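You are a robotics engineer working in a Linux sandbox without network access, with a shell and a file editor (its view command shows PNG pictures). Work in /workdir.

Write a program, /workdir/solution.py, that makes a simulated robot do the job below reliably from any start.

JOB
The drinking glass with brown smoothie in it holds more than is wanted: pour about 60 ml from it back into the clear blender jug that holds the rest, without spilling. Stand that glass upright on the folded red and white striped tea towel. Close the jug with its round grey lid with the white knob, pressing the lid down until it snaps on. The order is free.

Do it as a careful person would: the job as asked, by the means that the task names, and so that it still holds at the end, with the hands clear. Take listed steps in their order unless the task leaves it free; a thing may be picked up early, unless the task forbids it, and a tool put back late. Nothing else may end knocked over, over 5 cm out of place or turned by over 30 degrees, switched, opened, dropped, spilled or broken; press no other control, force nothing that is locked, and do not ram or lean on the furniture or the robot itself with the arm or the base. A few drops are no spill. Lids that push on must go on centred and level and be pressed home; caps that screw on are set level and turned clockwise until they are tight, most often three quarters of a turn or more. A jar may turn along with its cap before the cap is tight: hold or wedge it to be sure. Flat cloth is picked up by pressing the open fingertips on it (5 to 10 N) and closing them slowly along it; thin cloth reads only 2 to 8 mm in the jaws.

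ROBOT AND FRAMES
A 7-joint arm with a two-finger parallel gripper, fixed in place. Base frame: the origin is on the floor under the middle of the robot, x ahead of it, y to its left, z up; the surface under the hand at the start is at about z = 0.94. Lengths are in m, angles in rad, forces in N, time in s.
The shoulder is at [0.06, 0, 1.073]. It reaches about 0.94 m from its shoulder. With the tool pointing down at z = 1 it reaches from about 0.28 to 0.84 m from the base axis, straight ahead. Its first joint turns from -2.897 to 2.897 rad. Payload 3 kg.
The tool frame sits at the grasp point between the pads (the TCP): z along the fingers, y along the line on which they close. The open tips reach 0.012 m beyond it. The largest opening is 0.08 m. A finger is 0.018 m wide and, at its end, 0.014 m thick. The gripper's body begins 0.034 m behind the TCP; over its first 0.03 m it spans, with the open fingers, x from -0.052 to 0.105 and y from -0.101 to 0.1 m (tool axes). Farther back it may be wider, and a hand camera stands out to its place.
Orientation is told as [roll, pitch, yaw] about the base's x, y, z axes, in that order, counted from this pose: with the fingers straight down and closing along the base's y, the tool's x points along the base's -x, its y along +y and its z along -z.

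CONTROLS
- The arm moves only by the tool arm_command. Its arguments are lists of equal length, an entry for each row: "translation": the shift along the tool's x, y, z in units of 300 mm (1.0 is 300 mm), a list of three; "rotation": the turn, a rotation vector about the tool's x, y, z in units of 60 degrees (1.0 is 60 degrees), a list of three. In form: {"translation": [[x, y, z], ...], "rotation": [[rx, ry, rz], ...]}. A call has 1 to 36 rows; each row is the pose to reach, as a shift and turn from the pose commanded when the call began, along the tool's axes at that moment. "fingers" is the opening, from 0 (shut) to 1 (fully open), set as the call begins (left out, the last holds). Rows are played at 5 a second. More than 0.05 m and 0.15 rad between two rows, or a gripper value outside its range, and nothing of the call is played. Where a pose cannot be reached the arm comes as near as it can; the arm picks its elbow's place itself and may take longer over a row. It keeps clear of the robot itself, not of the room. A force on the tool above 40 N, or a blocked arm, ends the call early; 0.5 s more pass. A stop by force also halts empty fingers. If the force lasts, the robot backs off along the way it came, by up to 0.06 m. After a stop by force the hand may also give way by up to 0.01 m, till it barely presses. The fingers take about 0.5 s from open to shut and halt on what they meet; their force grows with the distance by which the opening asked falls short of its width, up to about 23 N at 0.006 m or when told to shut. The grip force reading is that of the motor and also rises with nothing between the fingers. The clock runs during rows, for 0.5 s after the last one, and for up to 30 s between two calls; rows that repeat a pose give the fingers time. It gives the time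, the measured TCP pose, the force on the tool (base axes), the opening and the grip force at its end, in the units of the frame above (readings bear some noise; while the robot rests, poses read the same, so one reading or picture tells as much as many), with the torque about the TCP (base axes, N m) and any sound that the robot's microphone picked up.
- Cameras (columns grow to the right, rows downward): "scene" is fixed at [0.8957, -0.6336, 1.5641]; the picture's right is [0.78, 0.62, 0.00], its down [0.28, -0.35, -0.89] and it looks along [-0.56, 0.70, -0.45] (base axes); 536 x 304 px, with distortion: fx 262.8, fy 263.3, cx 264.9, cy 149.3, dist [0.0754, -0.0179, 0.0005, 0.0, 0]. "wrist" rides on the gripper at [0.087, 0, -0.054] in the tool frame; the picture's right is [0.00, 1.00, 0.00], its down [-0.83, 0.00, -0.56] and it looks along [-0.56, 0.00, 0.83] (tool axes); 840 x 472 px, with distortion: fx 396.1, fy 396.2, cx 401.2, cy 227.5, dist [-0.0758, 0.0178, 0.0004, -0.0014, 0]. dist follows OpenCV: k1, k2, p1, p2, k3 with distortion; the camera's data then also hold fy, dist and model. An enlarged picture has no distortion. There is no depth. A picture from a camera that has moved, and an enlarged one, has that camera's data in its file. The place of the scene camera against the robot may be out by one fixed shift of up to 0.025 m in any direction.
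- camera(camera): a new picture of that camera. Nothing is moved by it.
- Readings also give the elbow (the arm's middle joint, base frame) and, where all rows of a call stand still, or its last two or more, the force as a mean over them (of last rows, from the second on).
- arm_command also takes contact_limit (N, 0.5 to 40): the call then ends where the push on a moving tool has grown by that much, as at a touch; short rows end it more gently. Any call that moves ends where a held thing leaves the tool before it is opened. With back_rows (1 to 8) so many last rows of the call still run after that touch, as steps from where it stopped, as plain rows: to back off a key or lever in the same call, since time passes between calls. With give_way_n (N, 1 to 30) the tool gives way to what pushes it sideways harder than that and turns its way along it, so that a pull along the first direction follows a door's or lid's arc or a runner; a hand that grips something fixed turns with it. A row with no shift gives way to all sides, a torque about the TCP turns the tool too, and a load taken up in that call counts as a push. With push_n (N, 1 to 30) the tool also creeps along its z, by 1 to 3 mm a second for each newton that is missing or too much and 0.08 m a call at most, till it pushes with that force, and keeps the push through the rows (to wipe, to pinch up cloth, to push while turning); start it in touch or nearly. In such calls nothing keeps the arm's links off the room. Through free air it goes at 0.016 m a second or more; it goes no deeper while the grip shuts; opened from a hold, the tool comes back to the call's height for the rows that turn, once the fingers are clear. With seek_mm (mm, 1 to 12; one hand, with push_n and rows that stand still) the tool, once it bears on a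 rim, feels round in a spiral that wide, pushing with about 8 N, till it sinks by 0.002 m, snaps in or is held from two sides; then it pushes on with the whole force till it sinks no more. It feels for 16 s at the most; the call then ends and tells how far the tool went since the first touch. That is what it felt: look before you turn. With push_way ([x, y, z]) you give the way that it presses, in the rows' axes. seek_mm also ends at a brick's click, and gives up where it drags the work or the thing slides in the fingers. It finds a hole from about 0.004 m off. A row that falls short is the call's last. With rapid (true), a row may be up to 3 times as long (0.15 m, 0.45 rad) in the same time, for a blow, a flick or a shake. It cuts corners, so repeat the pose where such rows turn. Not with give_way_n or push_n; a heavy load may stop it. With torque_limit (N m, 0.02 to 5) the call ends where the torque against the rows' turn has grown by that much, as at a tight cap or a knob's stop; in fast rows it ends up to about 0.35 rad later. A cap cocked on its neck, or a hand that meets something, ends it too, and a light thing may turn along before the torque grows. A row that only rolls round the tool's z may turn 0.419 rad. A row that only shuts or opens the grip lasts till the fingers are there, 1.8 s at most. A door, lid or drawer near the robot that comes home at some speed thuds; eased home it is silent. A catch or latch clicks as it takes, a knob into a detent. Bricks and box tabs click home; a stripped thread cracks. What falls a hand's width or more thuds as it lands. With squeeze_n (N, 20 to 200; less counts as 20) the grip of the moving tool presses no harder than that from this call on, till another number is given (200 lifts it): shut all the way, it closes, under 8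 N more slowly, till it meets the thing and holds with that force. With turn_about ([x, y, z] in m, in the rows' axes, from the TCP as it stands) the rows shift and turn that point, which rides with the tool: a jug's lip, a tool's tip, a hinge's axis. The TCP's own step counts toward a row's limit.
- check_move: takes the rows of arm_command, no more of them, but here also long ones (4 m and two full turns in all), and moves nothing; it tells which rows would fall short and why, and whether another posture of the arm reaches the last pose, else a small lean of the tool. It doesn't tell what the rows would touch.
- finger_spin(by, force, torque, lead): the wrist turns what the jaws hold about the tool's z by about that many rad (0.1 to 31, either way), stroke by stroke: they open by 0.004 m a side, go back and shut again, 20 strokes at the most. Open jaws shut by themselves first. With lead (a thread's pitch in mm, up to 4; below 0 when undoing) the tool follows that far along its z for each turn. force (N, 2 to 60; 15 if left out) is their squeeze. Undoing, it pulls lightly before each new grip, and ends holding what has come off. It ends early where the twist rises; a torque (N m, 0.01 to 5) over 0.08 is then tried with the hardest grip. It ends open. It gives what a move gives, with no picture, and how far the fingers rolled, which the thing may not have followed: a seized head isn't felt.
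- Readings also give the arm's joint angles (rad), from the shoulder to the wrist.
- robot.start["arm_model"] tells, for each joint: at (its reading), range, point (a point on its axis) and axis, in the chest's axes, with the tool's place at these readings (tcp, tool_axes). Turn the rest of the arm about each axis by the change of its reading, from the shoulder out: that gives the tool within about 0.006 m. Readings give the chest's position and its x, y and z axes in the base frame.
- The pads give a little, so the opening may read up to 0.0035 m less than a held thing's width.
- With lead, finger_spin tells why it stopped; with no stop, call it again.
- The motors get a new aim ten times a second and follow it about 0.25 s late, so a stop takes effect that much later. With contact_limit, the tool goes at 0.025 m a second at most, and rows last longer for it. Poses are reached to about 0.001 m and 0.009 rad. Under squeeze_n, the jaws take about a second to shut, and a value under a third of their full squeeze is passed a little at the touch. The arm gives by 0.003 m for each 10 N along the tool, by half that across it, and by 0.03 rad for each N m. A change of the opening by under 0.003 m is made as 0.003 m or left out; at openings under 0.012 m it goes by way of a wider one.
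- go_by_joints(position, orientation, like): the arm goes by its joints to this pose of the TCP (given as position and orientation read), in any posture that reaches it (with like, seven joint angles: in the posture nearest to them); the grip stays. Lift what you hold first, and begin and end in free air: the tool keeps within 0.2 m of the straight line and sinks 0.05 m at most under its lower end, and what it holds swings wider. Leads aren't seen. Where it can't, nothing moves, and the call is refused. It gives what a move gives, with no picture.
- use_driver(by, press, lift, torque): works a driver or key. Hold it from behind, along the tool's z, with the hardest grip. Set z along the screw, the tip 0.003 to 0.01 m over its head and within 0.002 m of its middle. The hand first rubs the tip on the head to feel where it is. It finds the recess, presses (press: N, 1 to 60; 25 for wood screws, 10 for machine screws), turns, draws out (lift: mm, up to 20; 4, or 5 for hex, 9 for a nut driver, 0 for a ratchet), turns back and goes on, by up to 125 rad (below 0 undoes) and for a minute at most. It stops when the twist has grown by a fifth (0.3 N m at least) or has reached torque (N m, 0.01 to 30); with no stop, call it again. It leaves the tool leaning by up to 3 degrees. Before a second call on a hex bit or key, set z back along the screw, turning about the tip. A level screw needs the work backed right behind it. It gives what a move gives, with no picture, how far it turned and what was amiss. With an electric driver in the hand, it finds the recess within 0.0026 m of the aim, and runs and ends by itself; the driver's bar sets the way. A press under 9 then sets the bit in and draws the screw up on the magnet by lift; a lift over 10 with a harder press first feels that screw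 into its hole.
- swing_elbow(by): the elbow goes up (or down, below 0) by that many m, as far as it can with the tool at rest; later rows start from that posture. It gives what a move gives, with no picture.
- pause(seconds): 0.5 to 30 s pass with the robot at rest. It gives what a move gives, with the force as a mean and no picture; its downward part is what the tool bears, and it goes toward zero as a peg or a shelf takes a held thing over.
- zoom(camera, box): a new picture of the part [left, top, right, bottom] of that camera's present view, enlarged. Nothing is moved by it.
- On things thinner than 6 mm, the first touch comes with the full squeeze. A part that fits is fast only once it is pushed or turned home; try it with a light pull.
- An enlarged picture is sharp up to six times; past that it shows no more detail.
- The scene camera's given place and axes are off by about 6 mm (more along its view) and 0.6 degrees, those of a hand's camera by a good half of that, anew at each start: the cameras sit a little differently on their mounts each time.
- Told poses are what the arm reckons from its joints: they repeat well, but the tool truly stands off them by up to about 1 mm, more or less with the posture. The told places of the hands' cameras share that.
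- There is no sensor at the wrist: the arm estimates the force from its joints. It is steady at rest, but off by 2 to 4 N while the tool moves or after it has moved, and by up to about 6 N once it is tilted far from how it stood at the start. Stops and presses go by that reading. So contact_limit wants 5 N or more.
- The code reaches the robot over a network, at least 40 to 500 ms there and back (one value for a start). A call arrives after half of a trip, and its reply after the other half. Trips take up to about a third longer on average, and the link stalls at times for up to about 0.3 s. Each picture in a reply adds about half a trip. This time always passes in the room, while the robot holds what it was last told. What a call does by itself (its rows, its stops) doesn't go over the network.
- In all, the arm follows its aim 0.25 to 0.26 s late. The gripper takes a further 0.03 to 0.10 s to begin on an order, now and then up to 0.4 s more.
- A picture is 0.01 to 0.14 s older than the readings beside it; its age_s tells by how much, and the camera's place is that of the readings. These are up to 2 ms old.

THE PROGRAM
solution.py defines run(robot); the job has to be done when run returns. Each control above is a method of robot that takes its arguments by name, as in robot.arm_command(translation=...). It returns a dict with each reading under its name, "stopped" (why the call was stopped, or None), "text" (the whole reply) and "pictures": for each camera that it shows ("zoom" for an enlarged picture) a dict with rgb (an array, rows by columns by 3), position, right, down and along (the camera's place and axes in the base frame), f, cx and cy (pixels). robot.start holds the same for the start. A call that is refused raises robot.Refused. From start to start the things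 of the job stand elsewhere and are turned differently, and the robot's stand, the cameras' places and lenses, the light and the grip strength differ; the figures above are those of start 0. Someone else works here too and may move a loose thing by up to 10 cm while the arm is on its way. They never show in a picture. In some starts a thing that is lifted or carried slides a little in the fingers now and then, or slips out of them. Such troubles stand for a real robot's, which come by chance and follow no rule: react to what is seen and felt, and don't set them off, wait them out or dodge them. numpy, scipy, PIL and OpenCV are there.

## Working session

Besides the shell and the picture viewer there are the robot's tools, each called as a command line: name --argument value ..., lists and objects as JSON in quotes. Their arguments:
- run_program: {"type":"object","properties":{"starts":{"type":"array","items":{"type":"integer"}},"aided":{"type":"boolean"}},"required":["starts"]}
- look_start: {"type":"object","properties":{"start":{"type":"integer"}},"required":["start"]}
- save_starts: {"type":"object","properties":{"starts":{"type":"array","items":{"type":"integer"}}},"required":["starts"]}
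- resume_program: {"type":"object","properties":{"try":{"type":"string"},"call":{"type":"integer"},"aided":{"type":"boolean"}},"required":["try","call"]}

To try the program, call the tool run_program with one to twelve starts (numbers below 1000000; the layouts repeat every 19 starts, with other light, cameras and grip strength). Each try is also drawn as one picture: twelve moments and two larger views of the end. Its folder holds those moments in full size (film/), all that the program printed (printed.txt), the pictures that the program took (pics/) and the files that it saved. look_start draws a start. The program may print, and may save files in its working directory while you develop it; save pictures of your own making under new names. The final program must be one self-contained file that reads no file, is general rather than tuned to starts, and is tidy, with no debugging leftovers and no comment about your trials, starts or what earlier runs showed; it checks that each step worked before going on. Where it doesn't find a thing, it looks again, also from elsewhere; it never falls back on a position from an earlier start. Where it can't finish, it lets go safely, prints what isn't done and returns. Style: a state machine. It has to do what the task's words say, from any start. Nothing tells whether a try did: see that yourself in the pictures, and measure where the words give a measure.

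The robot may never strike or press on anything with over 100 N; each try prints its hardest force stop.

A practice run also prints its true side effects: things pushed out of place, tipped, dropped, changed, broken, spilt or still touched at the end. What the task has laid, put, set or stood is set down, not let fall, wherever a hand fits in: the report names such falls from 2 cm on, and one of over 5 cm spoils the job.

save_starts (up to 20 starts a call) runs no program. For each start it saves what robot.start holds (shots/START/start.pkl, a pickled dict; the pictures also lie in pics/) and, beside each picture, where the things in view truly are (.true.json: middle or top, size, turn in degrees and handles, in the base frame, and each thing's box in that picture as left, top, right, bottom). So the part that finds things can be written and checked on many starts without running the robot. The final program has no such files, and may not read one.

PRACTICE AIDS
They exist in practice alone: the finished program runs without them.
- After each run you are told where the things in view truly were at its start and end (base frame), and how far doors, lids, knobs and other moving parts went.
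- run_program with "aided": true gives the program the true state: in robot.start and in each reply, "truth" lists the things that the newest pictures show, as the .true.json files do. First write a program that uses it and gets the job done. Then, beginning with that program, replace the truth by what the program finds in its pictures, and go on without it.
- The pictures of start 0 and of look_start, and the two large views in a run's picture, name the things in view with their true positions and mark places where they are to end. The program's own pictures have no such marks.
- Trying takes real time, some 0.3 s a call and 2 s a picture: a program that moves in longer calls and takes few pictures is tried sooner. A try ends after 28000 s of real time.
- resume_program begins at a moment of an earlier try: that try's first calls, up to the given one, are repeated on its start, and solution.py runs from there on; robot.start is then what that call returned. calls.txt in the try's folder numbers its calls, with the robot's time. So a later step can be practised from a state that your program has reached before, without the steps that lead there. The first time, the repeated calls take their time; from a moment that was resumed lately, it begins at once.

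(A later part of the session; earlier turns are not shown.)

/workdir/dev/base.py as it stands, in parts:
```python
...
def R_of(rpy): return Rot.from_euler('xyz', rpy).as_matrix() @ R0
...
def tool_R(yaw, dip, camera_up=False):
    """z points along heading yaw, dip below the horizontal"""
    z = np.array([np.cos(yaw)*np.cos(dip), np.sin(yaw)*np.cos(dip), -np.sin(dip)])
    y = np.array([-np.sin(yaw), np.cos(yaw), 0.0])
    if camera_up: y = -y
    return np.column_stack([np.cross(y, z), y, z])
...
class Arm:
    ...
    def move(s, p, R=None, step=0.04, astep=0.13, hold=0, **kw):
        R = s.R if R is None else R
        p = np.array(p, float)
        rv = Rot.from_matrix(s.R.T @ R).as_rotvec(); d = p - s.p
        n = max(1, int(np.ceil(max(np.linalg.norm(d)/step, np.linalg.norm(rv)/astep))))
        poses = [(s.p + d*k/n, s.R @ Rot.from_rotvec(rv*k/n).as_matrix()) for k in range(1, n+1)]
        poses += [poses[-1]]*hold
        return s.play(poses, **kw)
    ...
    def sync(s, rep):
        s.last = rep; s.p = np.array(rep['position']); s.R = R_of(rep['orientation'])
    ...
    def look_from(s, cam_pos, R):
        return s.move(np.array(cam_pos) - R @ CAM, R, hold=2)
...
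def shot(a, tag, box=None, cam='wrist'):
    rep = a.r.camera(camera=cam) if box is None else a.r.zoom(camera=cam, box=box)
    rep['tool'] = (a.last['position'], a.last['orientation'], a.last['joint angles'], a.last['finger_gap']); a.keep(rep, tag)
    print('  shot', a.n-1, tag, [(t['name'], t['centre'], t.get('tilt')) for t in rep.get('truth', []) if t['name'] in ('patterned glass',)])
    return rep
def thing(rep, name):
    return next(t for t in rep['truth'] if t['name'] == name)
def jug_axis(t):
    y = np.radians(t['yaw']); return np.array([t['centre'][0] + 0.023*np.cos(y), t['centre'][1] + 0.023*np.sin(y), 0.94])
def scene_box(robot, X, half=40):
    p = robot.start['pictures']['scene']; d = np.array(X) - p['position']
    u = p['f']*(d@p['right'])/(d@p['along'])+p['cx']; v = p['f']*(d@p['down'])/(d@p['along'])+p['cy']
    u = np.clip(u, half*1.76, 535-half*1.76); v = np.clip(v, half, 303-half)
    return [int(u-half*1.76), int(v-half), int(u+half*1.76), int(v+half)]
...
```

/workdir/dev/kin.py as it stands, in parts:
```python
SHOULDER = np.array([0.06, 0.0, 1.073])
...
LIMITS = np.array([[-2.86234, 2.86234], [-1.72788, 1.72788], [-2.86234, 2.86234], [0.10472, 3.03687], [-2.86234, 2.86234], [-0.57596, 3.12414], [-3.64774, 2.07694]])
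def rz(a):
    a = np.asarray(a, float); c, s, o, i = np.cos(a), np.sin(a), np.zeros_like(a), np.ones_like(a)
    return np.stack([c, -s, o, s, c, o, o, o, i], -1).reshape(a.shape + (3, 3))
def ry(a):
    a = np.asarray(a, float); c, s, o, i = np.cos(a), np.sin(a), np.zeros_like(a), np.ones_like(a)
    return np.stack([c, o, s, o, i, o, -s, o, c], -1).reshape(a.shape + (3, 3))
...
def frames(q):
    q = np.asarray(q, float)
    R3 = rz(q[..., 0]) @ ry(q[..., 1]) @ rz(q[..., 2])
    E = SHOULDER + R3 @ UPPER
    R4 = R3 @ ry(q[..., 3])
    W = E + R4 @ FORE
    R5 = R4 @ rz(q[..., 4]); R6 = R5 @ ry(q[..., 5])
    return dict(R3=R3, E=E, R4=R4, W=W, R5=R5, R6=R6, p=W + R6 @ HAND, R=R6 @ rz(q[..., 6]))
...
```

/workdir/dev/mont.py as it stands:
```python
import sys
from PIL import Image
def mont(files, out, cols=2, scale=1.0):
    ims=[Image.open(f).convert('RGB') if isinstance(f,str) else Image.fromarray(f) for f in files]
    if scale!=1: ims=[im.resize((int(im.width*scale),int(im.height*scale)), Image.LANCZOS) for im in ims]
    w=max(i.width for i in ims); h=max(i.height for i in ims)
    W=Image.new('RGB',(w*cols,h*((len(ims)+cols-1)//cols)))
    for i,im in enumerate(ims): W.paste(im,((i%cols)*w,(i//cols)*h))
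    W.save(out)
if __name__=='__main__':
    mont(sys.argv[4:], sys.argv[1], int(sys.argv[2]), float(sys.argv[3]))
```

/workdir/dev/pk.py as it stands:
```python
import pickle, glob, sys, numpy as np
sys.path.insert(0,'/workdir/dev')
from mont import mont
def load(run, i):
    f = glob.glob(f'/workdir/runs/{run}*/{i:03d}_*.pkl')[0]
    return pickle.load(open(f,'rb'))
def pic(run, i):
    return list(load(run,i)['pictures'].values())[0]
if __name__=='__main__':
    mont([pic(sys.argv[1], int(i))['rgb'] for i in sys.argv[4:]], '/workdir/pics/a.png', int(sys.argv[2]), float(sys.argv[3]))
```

```bash
cd /workdir; grep -E '^t=|PROBE|in hand|mean force' runs/005_start17/printed.txt | cut -c1-165 | sed 's/stop=None//'; python3 dev/pk.py 005 3 0.72 4 5 6 7 8 9 15 16 17 21 22 24
```

```text
t=3.3 pos=[0.5495, -0.0502, 1.3505] err=0.7mm 0.0078 F=[0.0, 0.1, -0.4] gap=0.08 q=[-0.367, -0.115, 0.237, 1.47, 0.028, 1.787, 1.454] 
t=6.4 pos=[0.5998, -0.0005, 1.3001] err=0.5mm 0.0017 F=[0.0, 1.9, -2.6] gap=0.08 q=[-0.464, 0.073, 0.059, 1.738, 1.251, 1.902, 1.236] 
t=8.3 pos=[0.6598, -0.0001, 1.2506] err=0.6mm 0.0035 F=[-0.7, 1.5, -4.2] gap=0.08 q=[-0.401, -0.063, 0.106, 2.026, 1.466, 1.285, 1.222] 
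t=10.2 pos=[0.7274, 0.0287, 1.1404] err=0.8mm 0.0042 F=[0.2, -0.1, -4.1] gap=0.08 q=[-0.248, 0.066, 0.255, 2.079, 2.185, 0.541, 0.761] 
t=12.2 pos=[0.745, 0.0372, 0.9995] err=1.1mm 0.0023 F=[-1.0, 1.0, -3.5] gap=0.08 q=[-0.293, 0.36, 0.264, 2.105, 2.484, 0.869, 0.321] 
t=14.7 pos=[0.7455, 0.0383, 0.9883] err=48.3mm 0.0065 F=[-1.4, 0.0, -2.1] gap=0.08 q=[-0.29, 0.382, 0.26, 2.101, 2.489, 0.878, 0.305] stop=stopped in row 8: the forc
PROBE 4 0.04830000000000001 [0.4, 0.01, 0.14]
t=15.7 pos=[0.7454, 0.0379, 1.0081] err=0.5mm 0.0032 F=[0.7, -1.0, -5.0] gap=0.08 q=[-0.291, 0.344, 0.264, 2.103, 2.48, 0.855, 0.335] 
t=17.6 pos=[0.7446, 0.0379, 0.9997] err=0.7mm 0.0055 F=[0.2, 1.2, -3.9] gap=0.08 q=[-0.244, 0.333, 0.278, 2.011, 2.285, 0.508, 0.545] 
t=21.0 pos=[0.7455, 0.0379, 0.9734] err=33.4mm 0.0025 F=[-0.5, -0.4, -3.5] gap=0.08 q=[-0.236, 0.382, 0.264, 2.005, 2.323, 0.531, 0.483] stop=stopped in row 13: the 
PROBE 20 0.033400000000000096 [0.3, 0.08, -0.01]
t=22.1 pos=[0.744, 0.0379, 0.9933] err=1.5mm 0.0042 F=[-0.6, 0.6, -4.4] gap=0.08 q=[-0.239, 0.342, 0.272, 2.014, 2.297, 0.515, 0.527] 
t=23.8 pos=[0.7443, 0.0375, 0.9996] err=1.1mm 0.0066 F=[-0.1, 0.7, -4.5] gap=0.08 q=[-0.262, 0.337, 0.258, 2.066, 2.414, 0.695, 0.408] 
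t=26.6 pos=[0.7443, 0.0381, 0.9811] err=41.1mm 0.0034 F=[-2.1, 0.5, 0.9] gap=0.08 q=[-0.258, 0.372, 0.253, 2.063, 2.426, 0.707, 0.379] stop=stopped in row 10: the fo
PROBE 12 0.041100000000000025 [0.28, 0.43, 0.02]
t=27.7 pos=[0.7439, 0.0375, 1.0014] err=0.8mm 0.0101 F=[-0.7, 0.7, -6.2] gap=0.08 q=[-0.26, 0.333, 0.258, 2.066, 2.412, 0.691, 0.417] 
t=29.2 pos=[0.7716, 0.0511, 0.9907] err=0.9mm 0.0077 F=[-0.3, 0.2, -3.8] gap=0.08 q=[-0.229, 0.424, 0.258, 1.958, 2.429, 0.658, 0.396] 
t=31.9 pos=[0.8256, 0.0775, 0.988] err=1.1mm 0.0077 F=[-2.1, 0.2, -5.6] gap=0.08 q=[-0.162, 0.578, 0.258, 1.717, 2.421, 0.555, 0.414] 
t=34.1 pos=[0.8256, 0.0774, 0.9881] err=1.2mm 0.0087 F=[-1.5, 0.0, -4.8] gap=0.0725 q=[-0.162, 0.578, 0.257, 1.719, 2.424, 0.559, 0.408] 
     in hand [10.8 -0.   8.5] tilt 0 dip 11.5 gap 0.0725
t=37.0 pos=[0.8251, 0.0769, 1.0876] err=1.3mm 0.0087 F=[-1.3, 0.2, -8.6] gap=0.0725 q=[-0.173, 0.433, 0.295, 1.698, 2.281, 0.428, 0.613] 
     in hand [10.2  0.2  7.9] tilt 0 dip 11.5 gap 0.0725
     in hand [10.2  0.2  7.9] tilt 0 dip 11.5 gap 0.0725
t=61.7 pos=[0.7235, 0.0762, 1.2369] err=2.9mm 0.0113 F=[0.0, 1.5, -9.0] gap=0.0725 q=[-0.325, 0.026, 0.281, 1.957, 1.632, 0.894, 1.199] 
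     in hand [10.9  0.1  8.1] tilt 0 dip 11.56 gap 0.0725
t=65.2 pos=[0.5471, 0.0481, 1.2682] err=3.9mm 0.0154 F=[1.1, 1.5, -6.7] gap=0.072 q=[-0.429, -0.178, 0.077, 2.1, 1.295, 1.751, 1.152] 
     in hand [10.8  0.1  8.9] tilt 1 dip 11.65 gap 0.072
t=68.4 pos=[0.4139, 0.0735, 1.2547] err=4.9mm 0.0113 F=[0.9, 0.9, -5.3] gap=0.072 q=[-0.38, -0.246, 0.037, 2.159, 1.021, 2.19, 0.946] 
     in hand [11.5  0.1  9.4] tilt 1 dip 12.18 gap 0.072
t=71.7 pos=[0.3937, 0.1179, 1.2502] err=4.0mm 0.0110 F=[0.9, 0.4, -5.5] gap=0.072 q=[-0.405, -0.501, 0.23, 2.183, 0.801, 1.941, 1.004] 
     in hand [11.2 -0.5  9.7] tilt 31 dip 41.98 gap 0.072
t=74.9 pos=[0.3963, 0.1119, 1.2413] err=4.5mm 0.0099 F=[0.3, 0.4, -3.2] gap=0.072 q=[-0.415, -0.611, 0.339, 2.183, 0.581, 1.78, 1.025] 
     in hand [11.6 -0.1  9.3] tilt 53 dip 63.98 gap 0.072
t=79.1 pos=[0.397, 0.1121, 1.2402] err=4.0mm 0.0101 F=[-1.2, 0.0, -3.2] gap=0.072 q=[-0.417, -0.644, 0.372, 2.19, 0.525, 1.738, 1.037] 
     in hand [10.7 -0.4  9.5] tilt 59 dip 69.88 gap 0.072
mean force: [-1.38, 0.06, -3.26]
t=86.8 pos=[0.396, 0.1123, 1.245] err=4.3mm 0.0141 F=[-0.7, 0.8, -5.0] gap=0.072 q=[-0.419, -0.665, 0.386, 2.183, 0.499, 1.726, 1.045] 
     in hand [10.8 -0.5  9.6] tilt 62 dip 72.91 gap 0.072
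mean force: [-0.54, 0.7, -5.01]
t=94.5 pos=[0.3958, 0.1129, 1.2486] err=4.8mm 0.0096 F=[-0.2, 1.2, -4.0] gap=0.072 q=[-0.421, -0.674, 0.403, 2.171, 0.468, 1.721, 1.058] 
     in hand [11.4 -0.1  9.7] tilt 65 dip 75.79 gap 0.072
mean force: [-0.19, 1.18, -3.98]
t=102.1 pos=[0.3954, 0.1137, 1.2528] err=4.9mm 0.0130 F=[0.3, 0.8, -4.9] gap=0.072 q=[-0.422, -0.693, 0.421, 2.168, 0.44, 1.707, 1.066] 
     in hand [11.  -0.1  9.1] tilt 68 dip 78.86 gap 0.072
mean force: [0.46, 0.93, -4.79]
t=109.7 pos=[0.3945, 0.1148, 1.2569] err=5.2mm 0.0111 F=[0.1, 1.2, -3.5] gap=0.072 q=[-0.447, -0.716, 0.45, 2.159, 0.419, 1.703, 1.066] 
     in hand [11.4 -0.3  8.6] tilt 71 dip 82.02 gap 0.072
mean force: [0.24, 0.55, -2.97]
t=117.4 pos=[0.3995, 0.1143, 1.2447] err=0.8mm 0.0053 F=[-0.6, 1.1, -2.9] gap=0.072 q=[-0.428, -0.6, 0.353, 2.162, 0.581, 1.789, 1.042] 
t=119.2 pos=[0.3965, 0.1199, 1.2541] err=1.4mm 0.0066 F=[-0.3, 2.7, -4.8] gap=0.072 q=[-0.4, -0.494, 0.232, 2.169, 0.803, 1.939, 1.023] 
t=122.1 pos=[0.4165, 0.0759, 1.2585] err=0.7mm 0.0058 F=[0.9, 2.8, -4.0] gap=0.072 q=[-0.414, -0.244, 0.068, 2.152, 1.04, 2.194, 0.965] 
     in hand [10.6  0.1  9.1] tilt 1 dip 11.91 gap 0.072
     in hand [10.6  0.1  9.1] tilt 1 dip 11.91 gap 0.072
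```

View /workdir/pics/a.png

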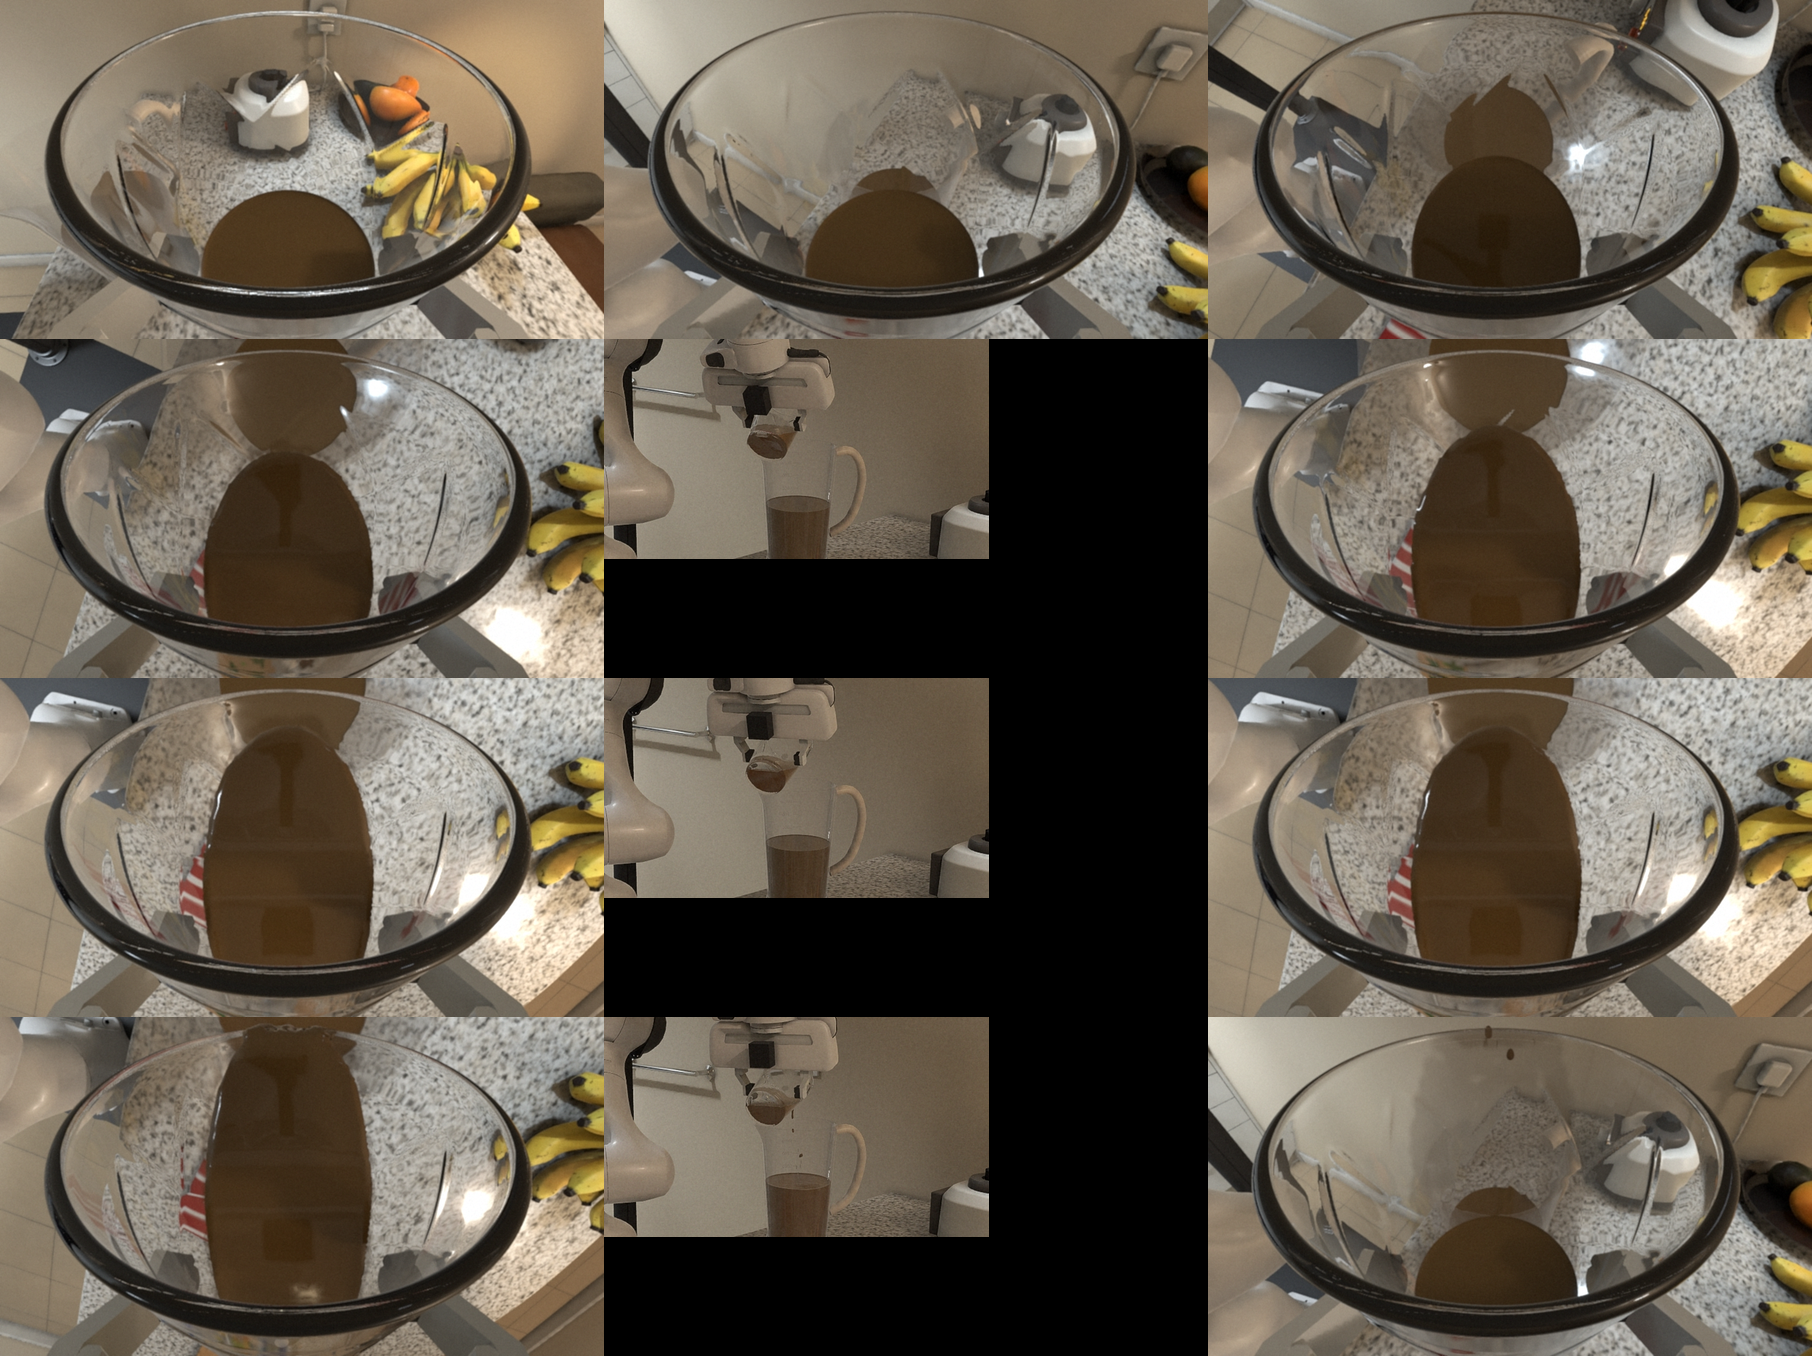

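```bash
cd /workdir; cat > dev/ex5.py <<'EOF'
def run(robot):
    a = Arm(robot)
    g = np.array(thing(robot.start, 'patterned glass')['centre']); g[2] = 0.94
    j = jug_axis(thing(robot.start, 'blender jug'))
    D = np.radians
    l = np.array([0.58,-0.32,0.94])
    R = tool_R(D(180), D(56), True)
    a.look_from(l + [0,0,0.3], R); rep = shot(a, 'lid')
    l = np.array(thing(rep, 'blender lid')['centre']); l[2] = 0.94; print(l)
    R = tool_R(D(180), D(90), True)
    a.move(l + [0,0,0.12], R, hold=2); shot(a, 'above')
    a.move(l + [0,0,0.037], R, step=0.02, hold=2); shot(a, 'at')
    rep = a.move(a.p, hold=5, fingers=0); print(rep['text']); shot(a, 'shut')
    a.move(l + [0,0,0.34], R, step=0.03, hold=2); shot(a, 'lift')
    a.move([0.5,0,1.3]); a.move(j + [0.03,0.11,0.36], R, hold=2); shot(a, 'beside')
    a.move(j + [0,0,0.30], R, hold=2); shot(a, 'over')
    shot(a, 'sc', scene_box(robot, j + [0,0,0.26], 30), 'scene')
    rep = a.move(j + [0,0,0.255], R, step=0.003, contact_limit=6); print(rep['text']); print(thing(rep, 'blender lid'))
    rep = shot(a, 'sc', scene_box(robot, j + [0,0,0.26], 30), 'scene'); print(rep['truth'])
    for f in (8, 15, 22, 30):
        rep = a.move(a.p, hold=10, push_n=f); print(rep['text']); a.sync(rep)
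        rep = shot(a, 'pressed'); print([t for t in rep['truth'] if 'blender' in t['name']])
    shot(a, 'sc', scene_box(robot, j + [0,0,0.26], 30), 'scene')
    rep = a.move(a.p + [0,0,0.006], hold=2);
    rep = a.move(a.p, hold=4, fingers=1)
    a.move(a.p + [0,0,0.1], hold=2); rep = shot(a, 'done'); print([t for t in rep['truth'] if 'blender' in t['name']])
    # hand shape
    a.move([0.55,-0.05,1.38], tool_R(D(90), D(90), True))
    a.move([0.6,-0.0,1.3], tool_R(D(90), D(12), True))
    yaw = D(26); h = np.array([np.cos(yaw), np.sin(yaw), 0])
    a.move([0.66,0.0,1.25], tool_R(D(60), D(12), True))
    a.move(g - 0.12*h + [0,0,0.2], tool_R(yaw, D(12), True))
    for al, ro in ((12, 8), (12, -8), (12, 20), (12, -20), (30, 0)):
        R = Rot.from_rotvec(h*D(ro)).as_matrix() @ tool_R(yaw, D(al), True)
        a.move(g - 0.10*h + [0,0,0.09], R, hold=2)
        rep = a.move(g - 0.10*h + [0,0,0.0], R, step=0.004, contact_limit=12); print('PROBE', al, ro, rep['position'][2]-0.94, R_of(rep['orientation'])[2])
        a.move(a.p + [0,0,0.03])
    for al, hh in ((12, 0.047), (20, 0.040), (28, 0.034)):
        R = tool_R(yaw, D(al), True)
        a.move(g - 0.08*h + [0,0,0.06], R, hold=2); a.sync(a.last)
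        a.move(g - 0.06*h + [0,0,hh], R, hold=2)
        rep = a.move(g - 0.002*h + [0,0,hh], R, step=0.003, hold=2); rep2 = shot(a, 'push')
        t = thing(rep2, 'patterned glass'); g2 = np.array(t['centre']); g2[2] = 0.94
        print('PALM', al, (g2 - rep['position']) @ h, t['tilt'], rep['position'][2]-0.94); g = g2
        a.move(a.p - 0.08*h + [0,0,0.01], step=0.02)
EOF
cat dev/base.py dev/ex5.py > solution.py
```

```text
(no output)
```

run_program --starts '[17]' --aided true

```text
start 17: the program ran to its end; ended at 132 s after 65 calls; force stops 0; side effects: none; picture: runs/006_start17/film.png
truly, at the start (base frame, m): patterned glass middle [0.835, 0.082, 0.997], turned 131.0 degrees; blender jug middle [0.364, 0.233, 1.063], turned -119.0 degrees; folded tea towel middle [0.389, -0.077, 0.948], turned 83.0 degrees
truly, at the end (base frame, m): patterned glass middle [0.856, 0.093, 0.997], turned 136.0 degrees; blender jug middle [0.365, 0.235, 1.063], turned -119.0 degrees; folded tea towel middle [0.389, -0.077, 0.948], turned 83.0 degrees; banana middle [0.827, 0.222, 0.98], turned -90.0 degrees; banana middle [0.804, 0.238, 1.026], turned -90.0 degrees; banana middle [0.849, 0.224, 1.037], turned -90.0 degrees; banana middle [0.886, 0.223, 1.007], turned -90.0 degrees; banana middle [0.786, 0.247, 0.981], turned -90.0 degrees; banana middle [0.868, 0.241, 0.975], turned -90.0 degrees; banana middle [0.775, 0.29, 1.024], turned -90.0 degrees; banana middle [0.943, 0.265, 1.006], turned -90.0 degrees; banana middle [0.925, 0.279, 0.975], turned -90.0 degrees; banana crown middle [0.872, 0.315, 1.032], turned -90.0 degrees; banana middle [0.938, 0.372, 0.978], turned -90.0 degrees
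truly, parts that move: drive coupling turns from 0 (shut) to 360 (open) degrees: 0 at the start, 0 to 0 on the way, 0 at the end; blender speed dial turns from 0 (shut) to 135 (open) degrees: 0 at the start, 0 to 0 on the way, 0 at the end; pulse button slides from 0 (shut) to 4 (open) mm: -0 at the start, -0 to -0 on the way, -0 at the end
0], [0.0, 1.0, 0.0], [0.0, 0.0, 1.0]]
stopped in row 20: the force on the tool changed by as much as was asked; the commanded pose now lies on the row's line, as far along as the tool got
PROBE 30 0 0.022500000000000075 [ 8.65426007e-01 -2.77555756e-17 -5.01036751e-01]
t=98.9 pos=[0.7449, 0.0383, 0.9918] err=0.9mm 0.0012 F=[-0.9, -0.3, -4.1] gap=0.08 q=[-0.129, 0.347, 0.209, 1.962, 2.042, 0.33, 0.815] stop=None
t=100.8 pos=[0.7625, 0.0468, 0.9998] err=0.6mm 0.0043 F=[0.3, 1.5, -3.8] gap=0.08 q=[-0.154, 0.375, 0.169, 1.998, 2.421, 0.675, 0.435] stop=None
t=102.2 pos=[0.781, 0.0556, 0.9866] err=0.4mm 0.0020 F=[-0.3, 0.2, -3.7] gap=0.08 q=[-0.136, 0.447, 0.169, 1.922, 2.431, 0.66, 0.422] stop=None
t=107.5 pos=[0.833, 0.0811, 0.9866] err=0.4mm 0.0020 F=[-1.8, -0.3, -3.2] gap=0.08 q=[-0.082, 0.59, 0.175, 1.688, 2.417, 0.56, 0.456] stop=None
  shot 15 push [('patterned glass', [0.839, 0.084, 0.997], 0)]
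PALM 12 0.006664040603483331 0 0.046600000000000086
t=110.1 pos=[0.7613, 0.0461, 0.9968] err=0.2mm 0.0019 F=[-0.3, 0.2, -3.8] gap=0.08 q=[-0.155, 0.379, 0.168, 2.002, 2.419, 0.679, 0.433] stop=None
t=111.8 pos=[0.7671, 0.049, 0.9999] err=0.1mm 0.0087 F=[-0.8, 0.5, -4.0] gap=0.08 q=[-0.131, 0.386, 0.185, 1.925, 2.269, 0.489, 0.592] stop=None
t=113.3 pos=[0.7855, 0.0575, 0.9798] err=0.5mm 0.0020 F=[-0.9, -1.3, -3.4] gap=0.08 q=[-0.106, 0.468, 0.178, 1.848, 2.311, 0.476, 0.552] stop=None
t=118.5 pos=[0.8376, 0.0824, 0.9799] err=0.8mm 0.0020 F=[-2.4, -1.8, -3.8] gap=0.08 q=[-0.054, 0.62, 0.185, 1.609, 2.251, 0.382, 0.625] stop=None
  shot 16 push [('patterned glass', [0.846, 0.088, 0.997], 0)]
PALM 20 0.0100047484109318 0 0.03990000000000005
t=121.0 pos=[0.7648, 0.0474, 0.9899] err=0.8mm 0.0053 F=[-0.6, -0.5, -3.5] gap=0.08 q=[-0.126, 0.396, 0.176, 1.936, 2.313, 0.499, 0.55] stop=None
t=122.7 pos=[0.7746, 0.0523, 1.0002] err=0.8mm 0.0022 F=[0.3, -0.5, -3.6] gap=0.08 q=[-0.108, 0.414, 0.215, 1.854, 2.053, 0.311, 0.815] stop=None
t=124.2 pos=[0.7915, 0.0618, 0.9733] err=0.9mm 0.0022 F=[-0.2, -0.9, -3.7] gap=0.08 q=[-0.082, 0.504, 0.204, 1.775, 2.101, 0.307, 0.757] stop=None
t=129.4 pos=[0.8437, 0.0873, 0.9739] err=0.5mm 0.0022 F=[-0.2, 0.3, -3.1] gap=0.08 q=[-0.031, 0.66, 0.218, 1.543, 1.95, 0.223, 0.915] stop=None
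  shot 17 push [('patterned glass', [0.856, 0.093, 0.997], 0)]
PALM 28 0.013553882306177475 0 0.03390000000000004
t=131.9 pos=[0.7723, 0.0524, 0.9834] err=0.7mm 0.0029 F=[1.9, -0.1, -4.4] gap=0.08 q=[-0.105, 0.435, 0.204, 1.859, 2.11, 0.33, 0.749] stop=None
```

```bash
cd /workdir; grep -vE '^(chest|joint|elbow|t:|orient|ft_t|  shot|grasp_f|finger_gap|position|force)' runs/006_start17/printed.txt | sed -n '1,200p' | cut -c1-330 | sed 's/stop=None//; s/q=\[[^]]*\]//' | awk '/PROBE/{print;p=1;next} !p{print}' ; python3 dev/pk.py 006 3 0.72 1 3 4 5 6 7 8 13 14
```

```text
t=3.8 pos=[0.6098, -0.3084, 1.1597] err=21.3mm 0.0235 F=[-0.5, 1.7, 2.1] gap=0.08  
out of reach, approached as far as the arm can: row 14 (row 14: the arm is stretched; short by 0.021 m and 0.017 rad)
[ 0.58 -0.32  0.94]
t=7.0 pos=[0.5795, -0.3204, 1.0604] err=0.8mm 0.0028 F=[-0.9, 1.4, 0.2] gap=0.08  
t=9.8 pos=[0.5793, -0.3204, 0.9767] err=0.9mm 0.0028 F=[-0.2, 1.3, 0.1] gap=0.08  
t=12.7 pos=[0.5793, -0.3203, 0.9767] err=0.8mm 0.0028 F=[-0.2, 1.2, 0.1] gap=0.0372  
mean force: [-0.22, 1.29, 0.08]
t=16.8 pos=[0.5797, -0.3204, 1.2806] err=0.8mm 0.0028 F=[-0.7, 1.0, -1.3] gap=0.0372  
t=20.2 pos=[0.4988, -0.0004, 1.2998] err=1.3mm 0.0060 F=[-0.2, 0.1, -1.1] gap=0.0372  
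t=23.2 pos=[0.3806, 0.3218, 1.2998] err=2.5mm 0.0045 F=[0.2, 0.4, -1.0] gap=0.0375  
t=25.9 pos=[0.3516, 0.2121, 1.2402] err=1.5mm 0.0028 F=[-0.4, 1.3, 0.0] gap=0.0375  
t=30.5 pos=[0.3518, 0.2126, 1.2116] err=16.6mm 0.0125 F=[1.7, 3.6, 0.8] gap=0.0375  stop=stopped in row 13: the force on the tool changed by as much as was asked; the commanded pose now lies on the row's line, as far along as the tool got
stopped in row 13: the force on the tool changed by as much as was asked; the commanded pose now lies on the row's line, as far along as the tool got
stopped in row 13: the force on the tool changed by as much as was asked; the commanded pose now lies on the row's line, as far along as the tool got
{'name': 'blender lid', 'centre': [0.352, 0.213, 1.201], 'size': [0.138, 0.138, 0.049], 'yaw': -90.0, 'tilt': 0, 'foot_top_z': [1.176, 1.226]}
[{'name': 'patterned glass', 'centre': [0.835, 0.082, 0.997], 'size': [0.084, 0.083, 0.114], 'yaw': 131.0, 'tilt': 0, 'foot_top_z': [0.94, 1.054]}, {'name': 'blender jug', 'centre': [0.364, 0.233, 1.063], 'size': [0.205, 0.132, 0.245], 'yaw': -119.0, 'tilt': 0, 'foot_top_z': [0.94, 1.185], 'handles': [[0.409, 0.312, 1.117]]}, {'
t=34.2 pos=[0.3518, 0.2127, 1.2113] err=0.3mm 0.0024 F=[2.2, 1.8, 6.8] gap=0.0375  
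mean force: [2.26, 1.8, 6.51]
[{'name': 'blender jug', 'centre': [0.364, 0.233, 1.063], 'size': [0.205, 0.132, 0.245], 'yaw': -119.0, 'tilt': 0, 'foot_top_z': [0.94, 1.185], 'handles': [[0.409, 0.312, 1.117]]}, {'name': 'blender lid', 'centre': [0.352, 0.213, 1.2], 'size': [0.138, 0.138, 0.049], 'yaw': -90.0, 'tilt': 0, 'foot_top_z': [1.176, 1.225]}, {'name'
t=37.8 pos=[0.3523, 0.2129, 1.2101] err=1.3mm 0.0046 F=[3.1, 2.6, 15.4] gap=0.0375  
mean force: [2.29, 1.6, 13.55]
heard: snap
[{'name': 'blender jug', 'centre': [0.364, 0.233, 1.063], 'size': [0.205, 0.132, 0.245], 'yaw': -119.0, 'tilt': 0, 'foot_top_z': [0.94, 1.185], 'handles': [[0.409, 0.312, 1.117]]}, {'name': 'blender lid', 'centre': [0.353, 0.213, 1.199], 'size': [0.138, 0.138, 0.049], 'yaw': -90.0, 'tilt': 0, 'foot_top_z': [1.175, 1.224]}, {'nam
t=41.5 pos=[0.3524, 0.2129, 1.2101] err=0.1mm 0.0020 F=[2.8, 2.5, 21.7] gap=0.0375  
mean force: [2.66, 2.21, 20.97]
[{'name': 'blender jug', 'centre': [0.364, 0.233, 1.063], 'size': [0.205, 0.132, 0.245], 'yaw': -119.0, 'tilt': 0, 'foot_top_z': [0.94, 1.185], 'handles': [[0.409, 0.312, 1.117]]}, {'name': 'blender lid', 'centre': [0.353, 0.213, 1.199], 'size': [0.138, 0.138, 0.049], 'yaw': -90.0, 'tilt': 0, 'foot_top_z': [1.175, 1.224]}, {'nam
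t=45.1 pos=[0.3524, 0.2129, 1.2101] err=0.0mm 0.0036 F=[2.6, 2.3, 28.3] gap=0.0375  
mean force: [2.46, 2.25, 28.7]
[{'name': 'blender jug', 'centre': [0.364, 0.233, 1.063], 'size': [0.205, 0.132, 0.245], 'yaw': -119.0, 'tilt': 0, 'foot_top_z': [0.94, 1.185], 'handles': [[0.409, 0.312, 1.117]]}, {'name': 'blender lid', 'centre': [0.353, 0.213, 1.199], 'size': [0.138, 0.138, 0.049], 'yaw': -90.0, 'tilt': 0, 'foot_top_z': [1.175, 1.224]}, {'nam
t=47.7 pos=[0.3524, 0.2129, 1.2101] err=6.0mm 0.0020 F=[0.6, 0.2, 15.3] gap=0.0375  
mean force: [0.36, 0.12, 15.18]
t=50.2 pos=[0.3524, 0.2127, 1.2103] err=0.3mm 0.0000 F=[-1.5, 0.0, -0.4] gap=0.08  
t=52.0 pos=[0.352, 0.2127, 1.3024] err=7.7mm 0.0135 F=[0.0, 0.3, -0.6] gap=0.08  
mean force: [-0.2, 0.35, -0.32]
[{'name': 'blender jug', 'centre': [0.365, 0.235, 1.063], 'size': [0.205, 0.132, 0.245], 'yaw': -119.0, 'tilt': 0, 'foot_top_z': [0.94, 1.185], 'handles': [[0.409, 0.314, 1.117]]}, {'name': 'blender lid', 'centre': [0.353, 0.215, 1.199], 'size': [0.138, 0.138, 0.049], 'yaw': -90.0, 'tilt': 0, 'foot_top_z': [1.175, 1.224]}]
t=56.1 pos=[0.551, -0.049, 1.3812] err=1.9mm 0.0027 F=[-1.1, 0.8, 0.0] gap=0.08  
t=59.2 pos=[0.6006, 0.0012, 1.3015] err=2.0mm 0.0023 F=[1.0, 1.1, -3.6] gap=0.08  
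t=61.0 pos=[0.6611, 0.0007, 1.2512] err=1.8mm 0.0085 F=[-0.2, 1.0, -3.8] gap=0.08  
t=62.9 pos=[0.728, 0.0308, 1.1415] err=2.2mm 0.0028 F=[-1.1, -1.0, -3.0] gap=0.08  
t=64.8 pos=[0.7456, 0.0396, 1.0305] err=1.6mm 0.0033 F=[-0.2, 0.6, -3.1] gap=0.08  
t=68.7 pos=[0.7462, 0.0396, 0.983] err=43.0mm 0.0058 F=[-0.2, 0.1, -3.7] gap=0.08  stop=stopped in row 15: the force on the tool changed by as much as was asked; the commanded pose now lies on the row's line, as far along as the tool got
stopped in row 15: the force on the tool changed by as much as was asked; the commanded pose now lies on the row's line, as far along as the tool got
PROBE 12 8 0.04300000000000004 [ 0.96846644 -0.13486535 -0.2094853 ]
PROBE 12 -8 0.043400000000000105 [ 0.96896279  0.13856147 -0.20472379]
PROBE 12 20 0.044300000000000006 [ 0.91839313 -0.34321259 -0.1968735 ]
PROBE 12 -20 0.044500000000000095 [ 0.91996845  0.34041272 -0.19436363]
PROBE 30 0 0.022500000000000075 [ 8.65426007e-01 -2.77555756e-17 -5.01036751e-01]
```

View /workdir/pics/a.png

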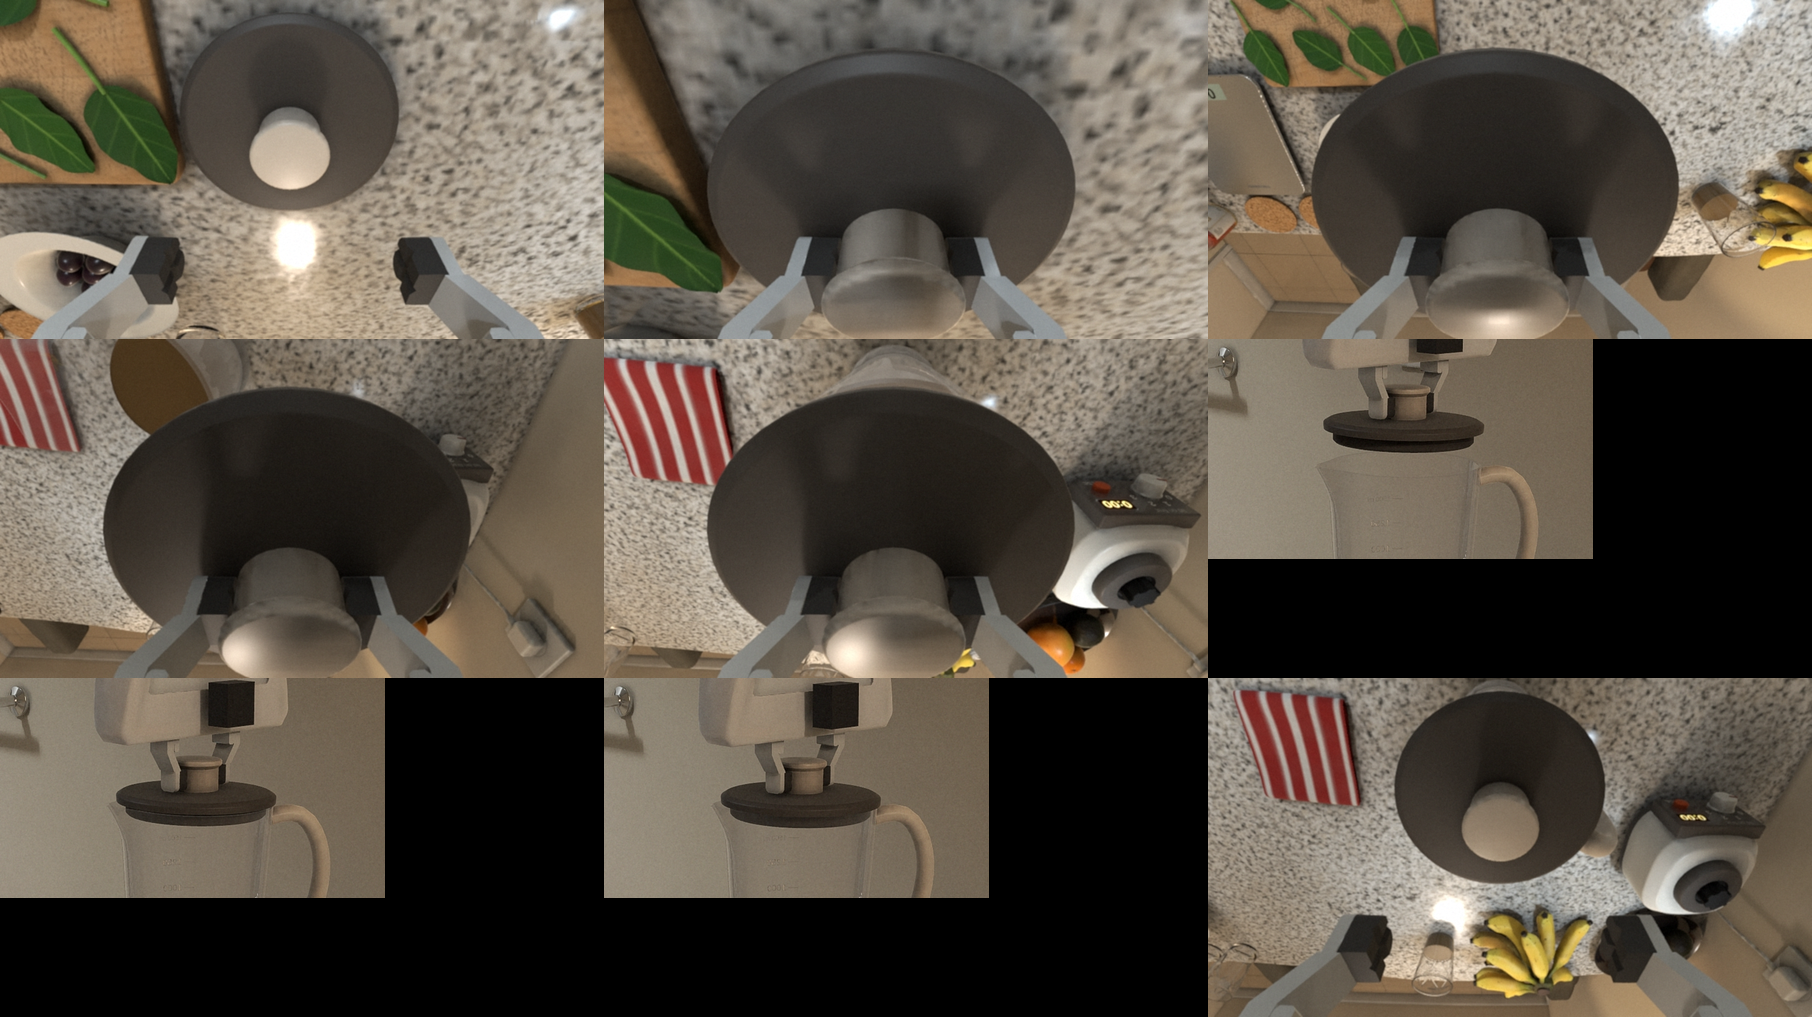

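```bash
cd /workdir; cat > dev/t2.py <<'EOF'
exec(open('dev/base.py').read()); exec(open('dev/kin.py').read())
import re, glob
np.set_printoptions(precision=3, suppress=True, linewidth=200)
pairs=[]
for f in sorted(glob.glob('runs/00[2-6]*/printed.txt')):
    qs=[np.array(eval(m)) for m in re.findall(r' q=(\[[^\]]*\])', open(f).read())]
    pairs+= [(a,b) for a,b in zip(qs,qs[1:]) if np.abs(a-b).max()>0.15]
A=np.array([a for a,b in pairs]); B=np.array([b for a,b in pairs]); print(len(A))
def jac(q):
    F=frames(q); R1=rz(q[:,0]); R2=R1@ry(q[:,1])
    ax=np.stack([R1[:,:,2],R1[:,:,1],R2[:,:,2],F['R3'][:,:,1],F['R4'][:,:,2],F['R5'][:,:,1],F['R6'][:,:,2]],1)
    S=np.broadcast_to(SHOULDER,F['E'].shape)
    pt=np.stack([S,S,S,F['E'],F['W'],F['W'],F['p']],1)
    return F, np.concatenate([np.cross(ax,F['p'][:,None]-pt),ax],2).transpose(0,2,1)
def track(w, k, rest, T=30):
    q=A.copy(); Fa=frames(A); Fb=frames(B)
    rv=Rot.from_matrix(Fa['R'].transpose(0,2,1)@Fb['R']).as_rotvec()
    n=np.maximum(np.linalg.norm(Fb['p']-Fa['p'],axis=1)/0.04, np.linalg.norm(rv,axis=1)/0.13)
    for t in range(1,T+3):
        s=min(1,t/T); P=Fa['p']+s*(Fb['p']-Fa['p']); R=Fa['R']@Rot.from_rotvec(rv*s).as_matrix()
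        F,J=jac(q); e=np.hstack([P-F['p'],Rot.from_matrix(R@F['R'].transpose(0,2,1)).as_rotvec()])
        JW=J*w; G=JW.transpose(0,2,1)@np.linalg.inv(JW@J.transpose(0,2,1)+1e-5*np.eye(6))
        pull=k*(rest-q)*(n/T)[:,None]
        q=q+pull+np.einsum('nij,nj->ni',G,e-np.einsum('nij,nj->ni',J,pull))
    return q
def err(q): return np.linalg.norm(frames(q)['E']-frames(B)['E'],axis=1)
q=track(np.ones(7),np.zeros(7),np.zeros(7)); e=err(q); print('plain',np.percentile(e,[50,90,100]))
for i in np.argsort(-e)[:8]: print(A[i],B[i],q[i],e[i])
from scipy.optimize import least_squares
mid=LIMITS.mean(1)
r=least_squares(lambda x:(track(np.exp(np.r_[0,x[:6]]),x[6:13],mid)-B).ravel(), np.zeros(13), loss='soft_l1', f_scale=0.03, max_nfev=25)
print(np.exp(r.x[:6]), r.x[6:]); q=track(np.exp(np.r_[0,r.x[:6]]),r.x[6:13],mid); e=err(q); print(np.percentile(e,[50,90,100]))
for i in np.argsort(-e)[:5]: print(A[i],B[i],q[i],e[i])
# noise of the orientation reading against the camera's axes
sys.path.insert(0,'dev'); from pk import *
M=[];M2=[]
for f in sorted(glob.glob('runs/005*/*.pkl')):
    d=pickle.load(open(f,'rb'))
    if 'wrist' in d['pictures']:
        p=d['pictures']['wrist']; C=np.column_stack([p['right'],p['down'],p['along']]); R=R_of(d['tool'][1]); Rq=frames(d['tool'][2])['R']
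        M.append(np.r_[Rot.from_matrix(R.T@C).as_rotvec(), R.T@(p['position']-d['tool'][0])]); M2.append(Rot.from_matrix(Rq.T@C).as_rotvec())
np.set_printoptions(precision=5)
print(np.mean(M,0),np.std(M,0),np.mean(M2,0),np.std(M2,0)); print(Rot.from_rotvec(np.mean(M2,0)).as_matrix()); print(d.keys())
EOF
python3 dev/t2.py
```

```text
80
plain [0.    0.002 0.45 ]
[-0.347  0.904 -0.227  0.443 -0.136  2.302 -0.599] [-0.281  0.206 -0.293  1.84   0.068  1.107 -0.6  ] [-0.534  1.721  0.033 -0.906 -0.042  2.328 -0.569] 0.45035456942181396
[ 0.546  0.672  0.597  0.433 -0.253  2.658  0.262] [ 0.117 -0.487  0.471  1.808  0.216  1.768 -0.115] [ 1.063  1.068  0.195 -0.863 -0.731  2.88  -0.253] 0.413272274976875
[-0.356 -0.346 -0.126  1.567 -0.044  1.915 -0.487] [ 0.546  0.672  0.597  0.433 -0.253  2.658  0.262] [ 0.486  0.642  0.677  0.515 -0.263  2.624  0.29 ] 0.014907948433059494
[-0.38  -0.246  0.037  2.159  1.021  2.19   0.946] [-0.405 -0.501  0.23   2.183  0.801  1.941  1.004] [-0.358 -0.497  0.195  2.185  0.791  1.926  1.016] 0.006674468919955713
[-0.248  0.066  0.255  2.079  2.185  0.541  0.761] [-0.293  0.36   0.264  2.105  2.484  0.869  0.321] [-0.255  0.356  0.224  2.107  2.487  0.877  0.331] 0.0040195968011207785
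[-0.119 -0.255  0.274  1.613  0.07   1.777 -1.41 ] [-0.11  -0.389 -0.066  2.238  0.665  1.461 -1.874] [-0.131 -0.388 -0.048  2.237  0.671  1.465 -1.879] 0.002387870731298228
[-0.066 -0.382 -0.133  2.239  0.906  1.548 -1.909] [-0.105 -0.279 -0.133  2.405  0.922  1.419 -2.147] [-0.08  -0.28  -0.156  2.406  0.918  1.414 -2.144] 0.0021546457858078634
[ 0.117 -0.487  0.471  1.808  0.216  1.768 -0.115] [ 0.314 -0.684 -0.04   2.197  0.3    1.503 -1.218] [ 0.303 -0.684 -0.033  2.197  0.305  1.505 -1.223] 0.002070797430381365
[  0.899   0.971 122.399   0.781   0.734   1.014] [  0.002  -0.008   0.003 -20.883   0.001  -0.032  -0.004]
[0.    0.002 0.45 ]
[-0.347  0.904 -0.227  0.443 -0.136  2.302 -0.599] [-0.281  0.206 -0.293  1.84   0.068  1.107 -0.6  ] [-0.541  1.722  0.021 -0.906 -0.026  2.328 -0.564] 0.4504986340767473
[ 0.546  0.672  0.597  0.433 -0.253  2.658  0.262] [ 0.117 -0.487  0.471  1.808  0.216  1.768 -0.115] [ 1.013  1.073  0.149 -0.868 -0.595  2.901 -0.195] 0.41931476918692506
[-0.356 -0.346 -0.126  1.567 -0.044  1.915 -0.487] [ 0.546  0.672  0.597  0.433 -0.253  2.658  0.262] [ 0.492  0.642  0.661  0.512 -0.256  2.625  0.286] 0.014222867360443849
[-0.405 -0.501  0.23   2.183  0.801  1.941  1.004] [-0.415 -0.611  0.339  2.183  0.581  1.78   1.025] [-0.437 -0.615  0.354  2.182  0.588  1.787  1.016] 0.004023576116401419
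[-0.38  -0.246  0.037  2.159  1.021  2.19   0.946] [-0.405 -0.501  0.23   2.183  0.801  1.941  1.004] [-0.378 -0.498  0.21   2.184  0.795  1.932  1.011] 0.003884228138558575
[-0.46771 -0.46719  1.52052  0.08611 -0.00029 -0.05357] [0.00085 0.00094 0.00051 0.00015 0.00037 0.00028] [-0.46758 -0.46754  1.5205 ] [0.00133 0.00139 0.00094]
[[-0.00069 -0.8271  -0.56205]
 [ 1.      -0.0007  -0.00018]
 [-0.00024 -0.56205  0.8271 ]]
dict_keys(['stopped', 'text', 'taken', 'truth', 'pictures', 'tool'])
```

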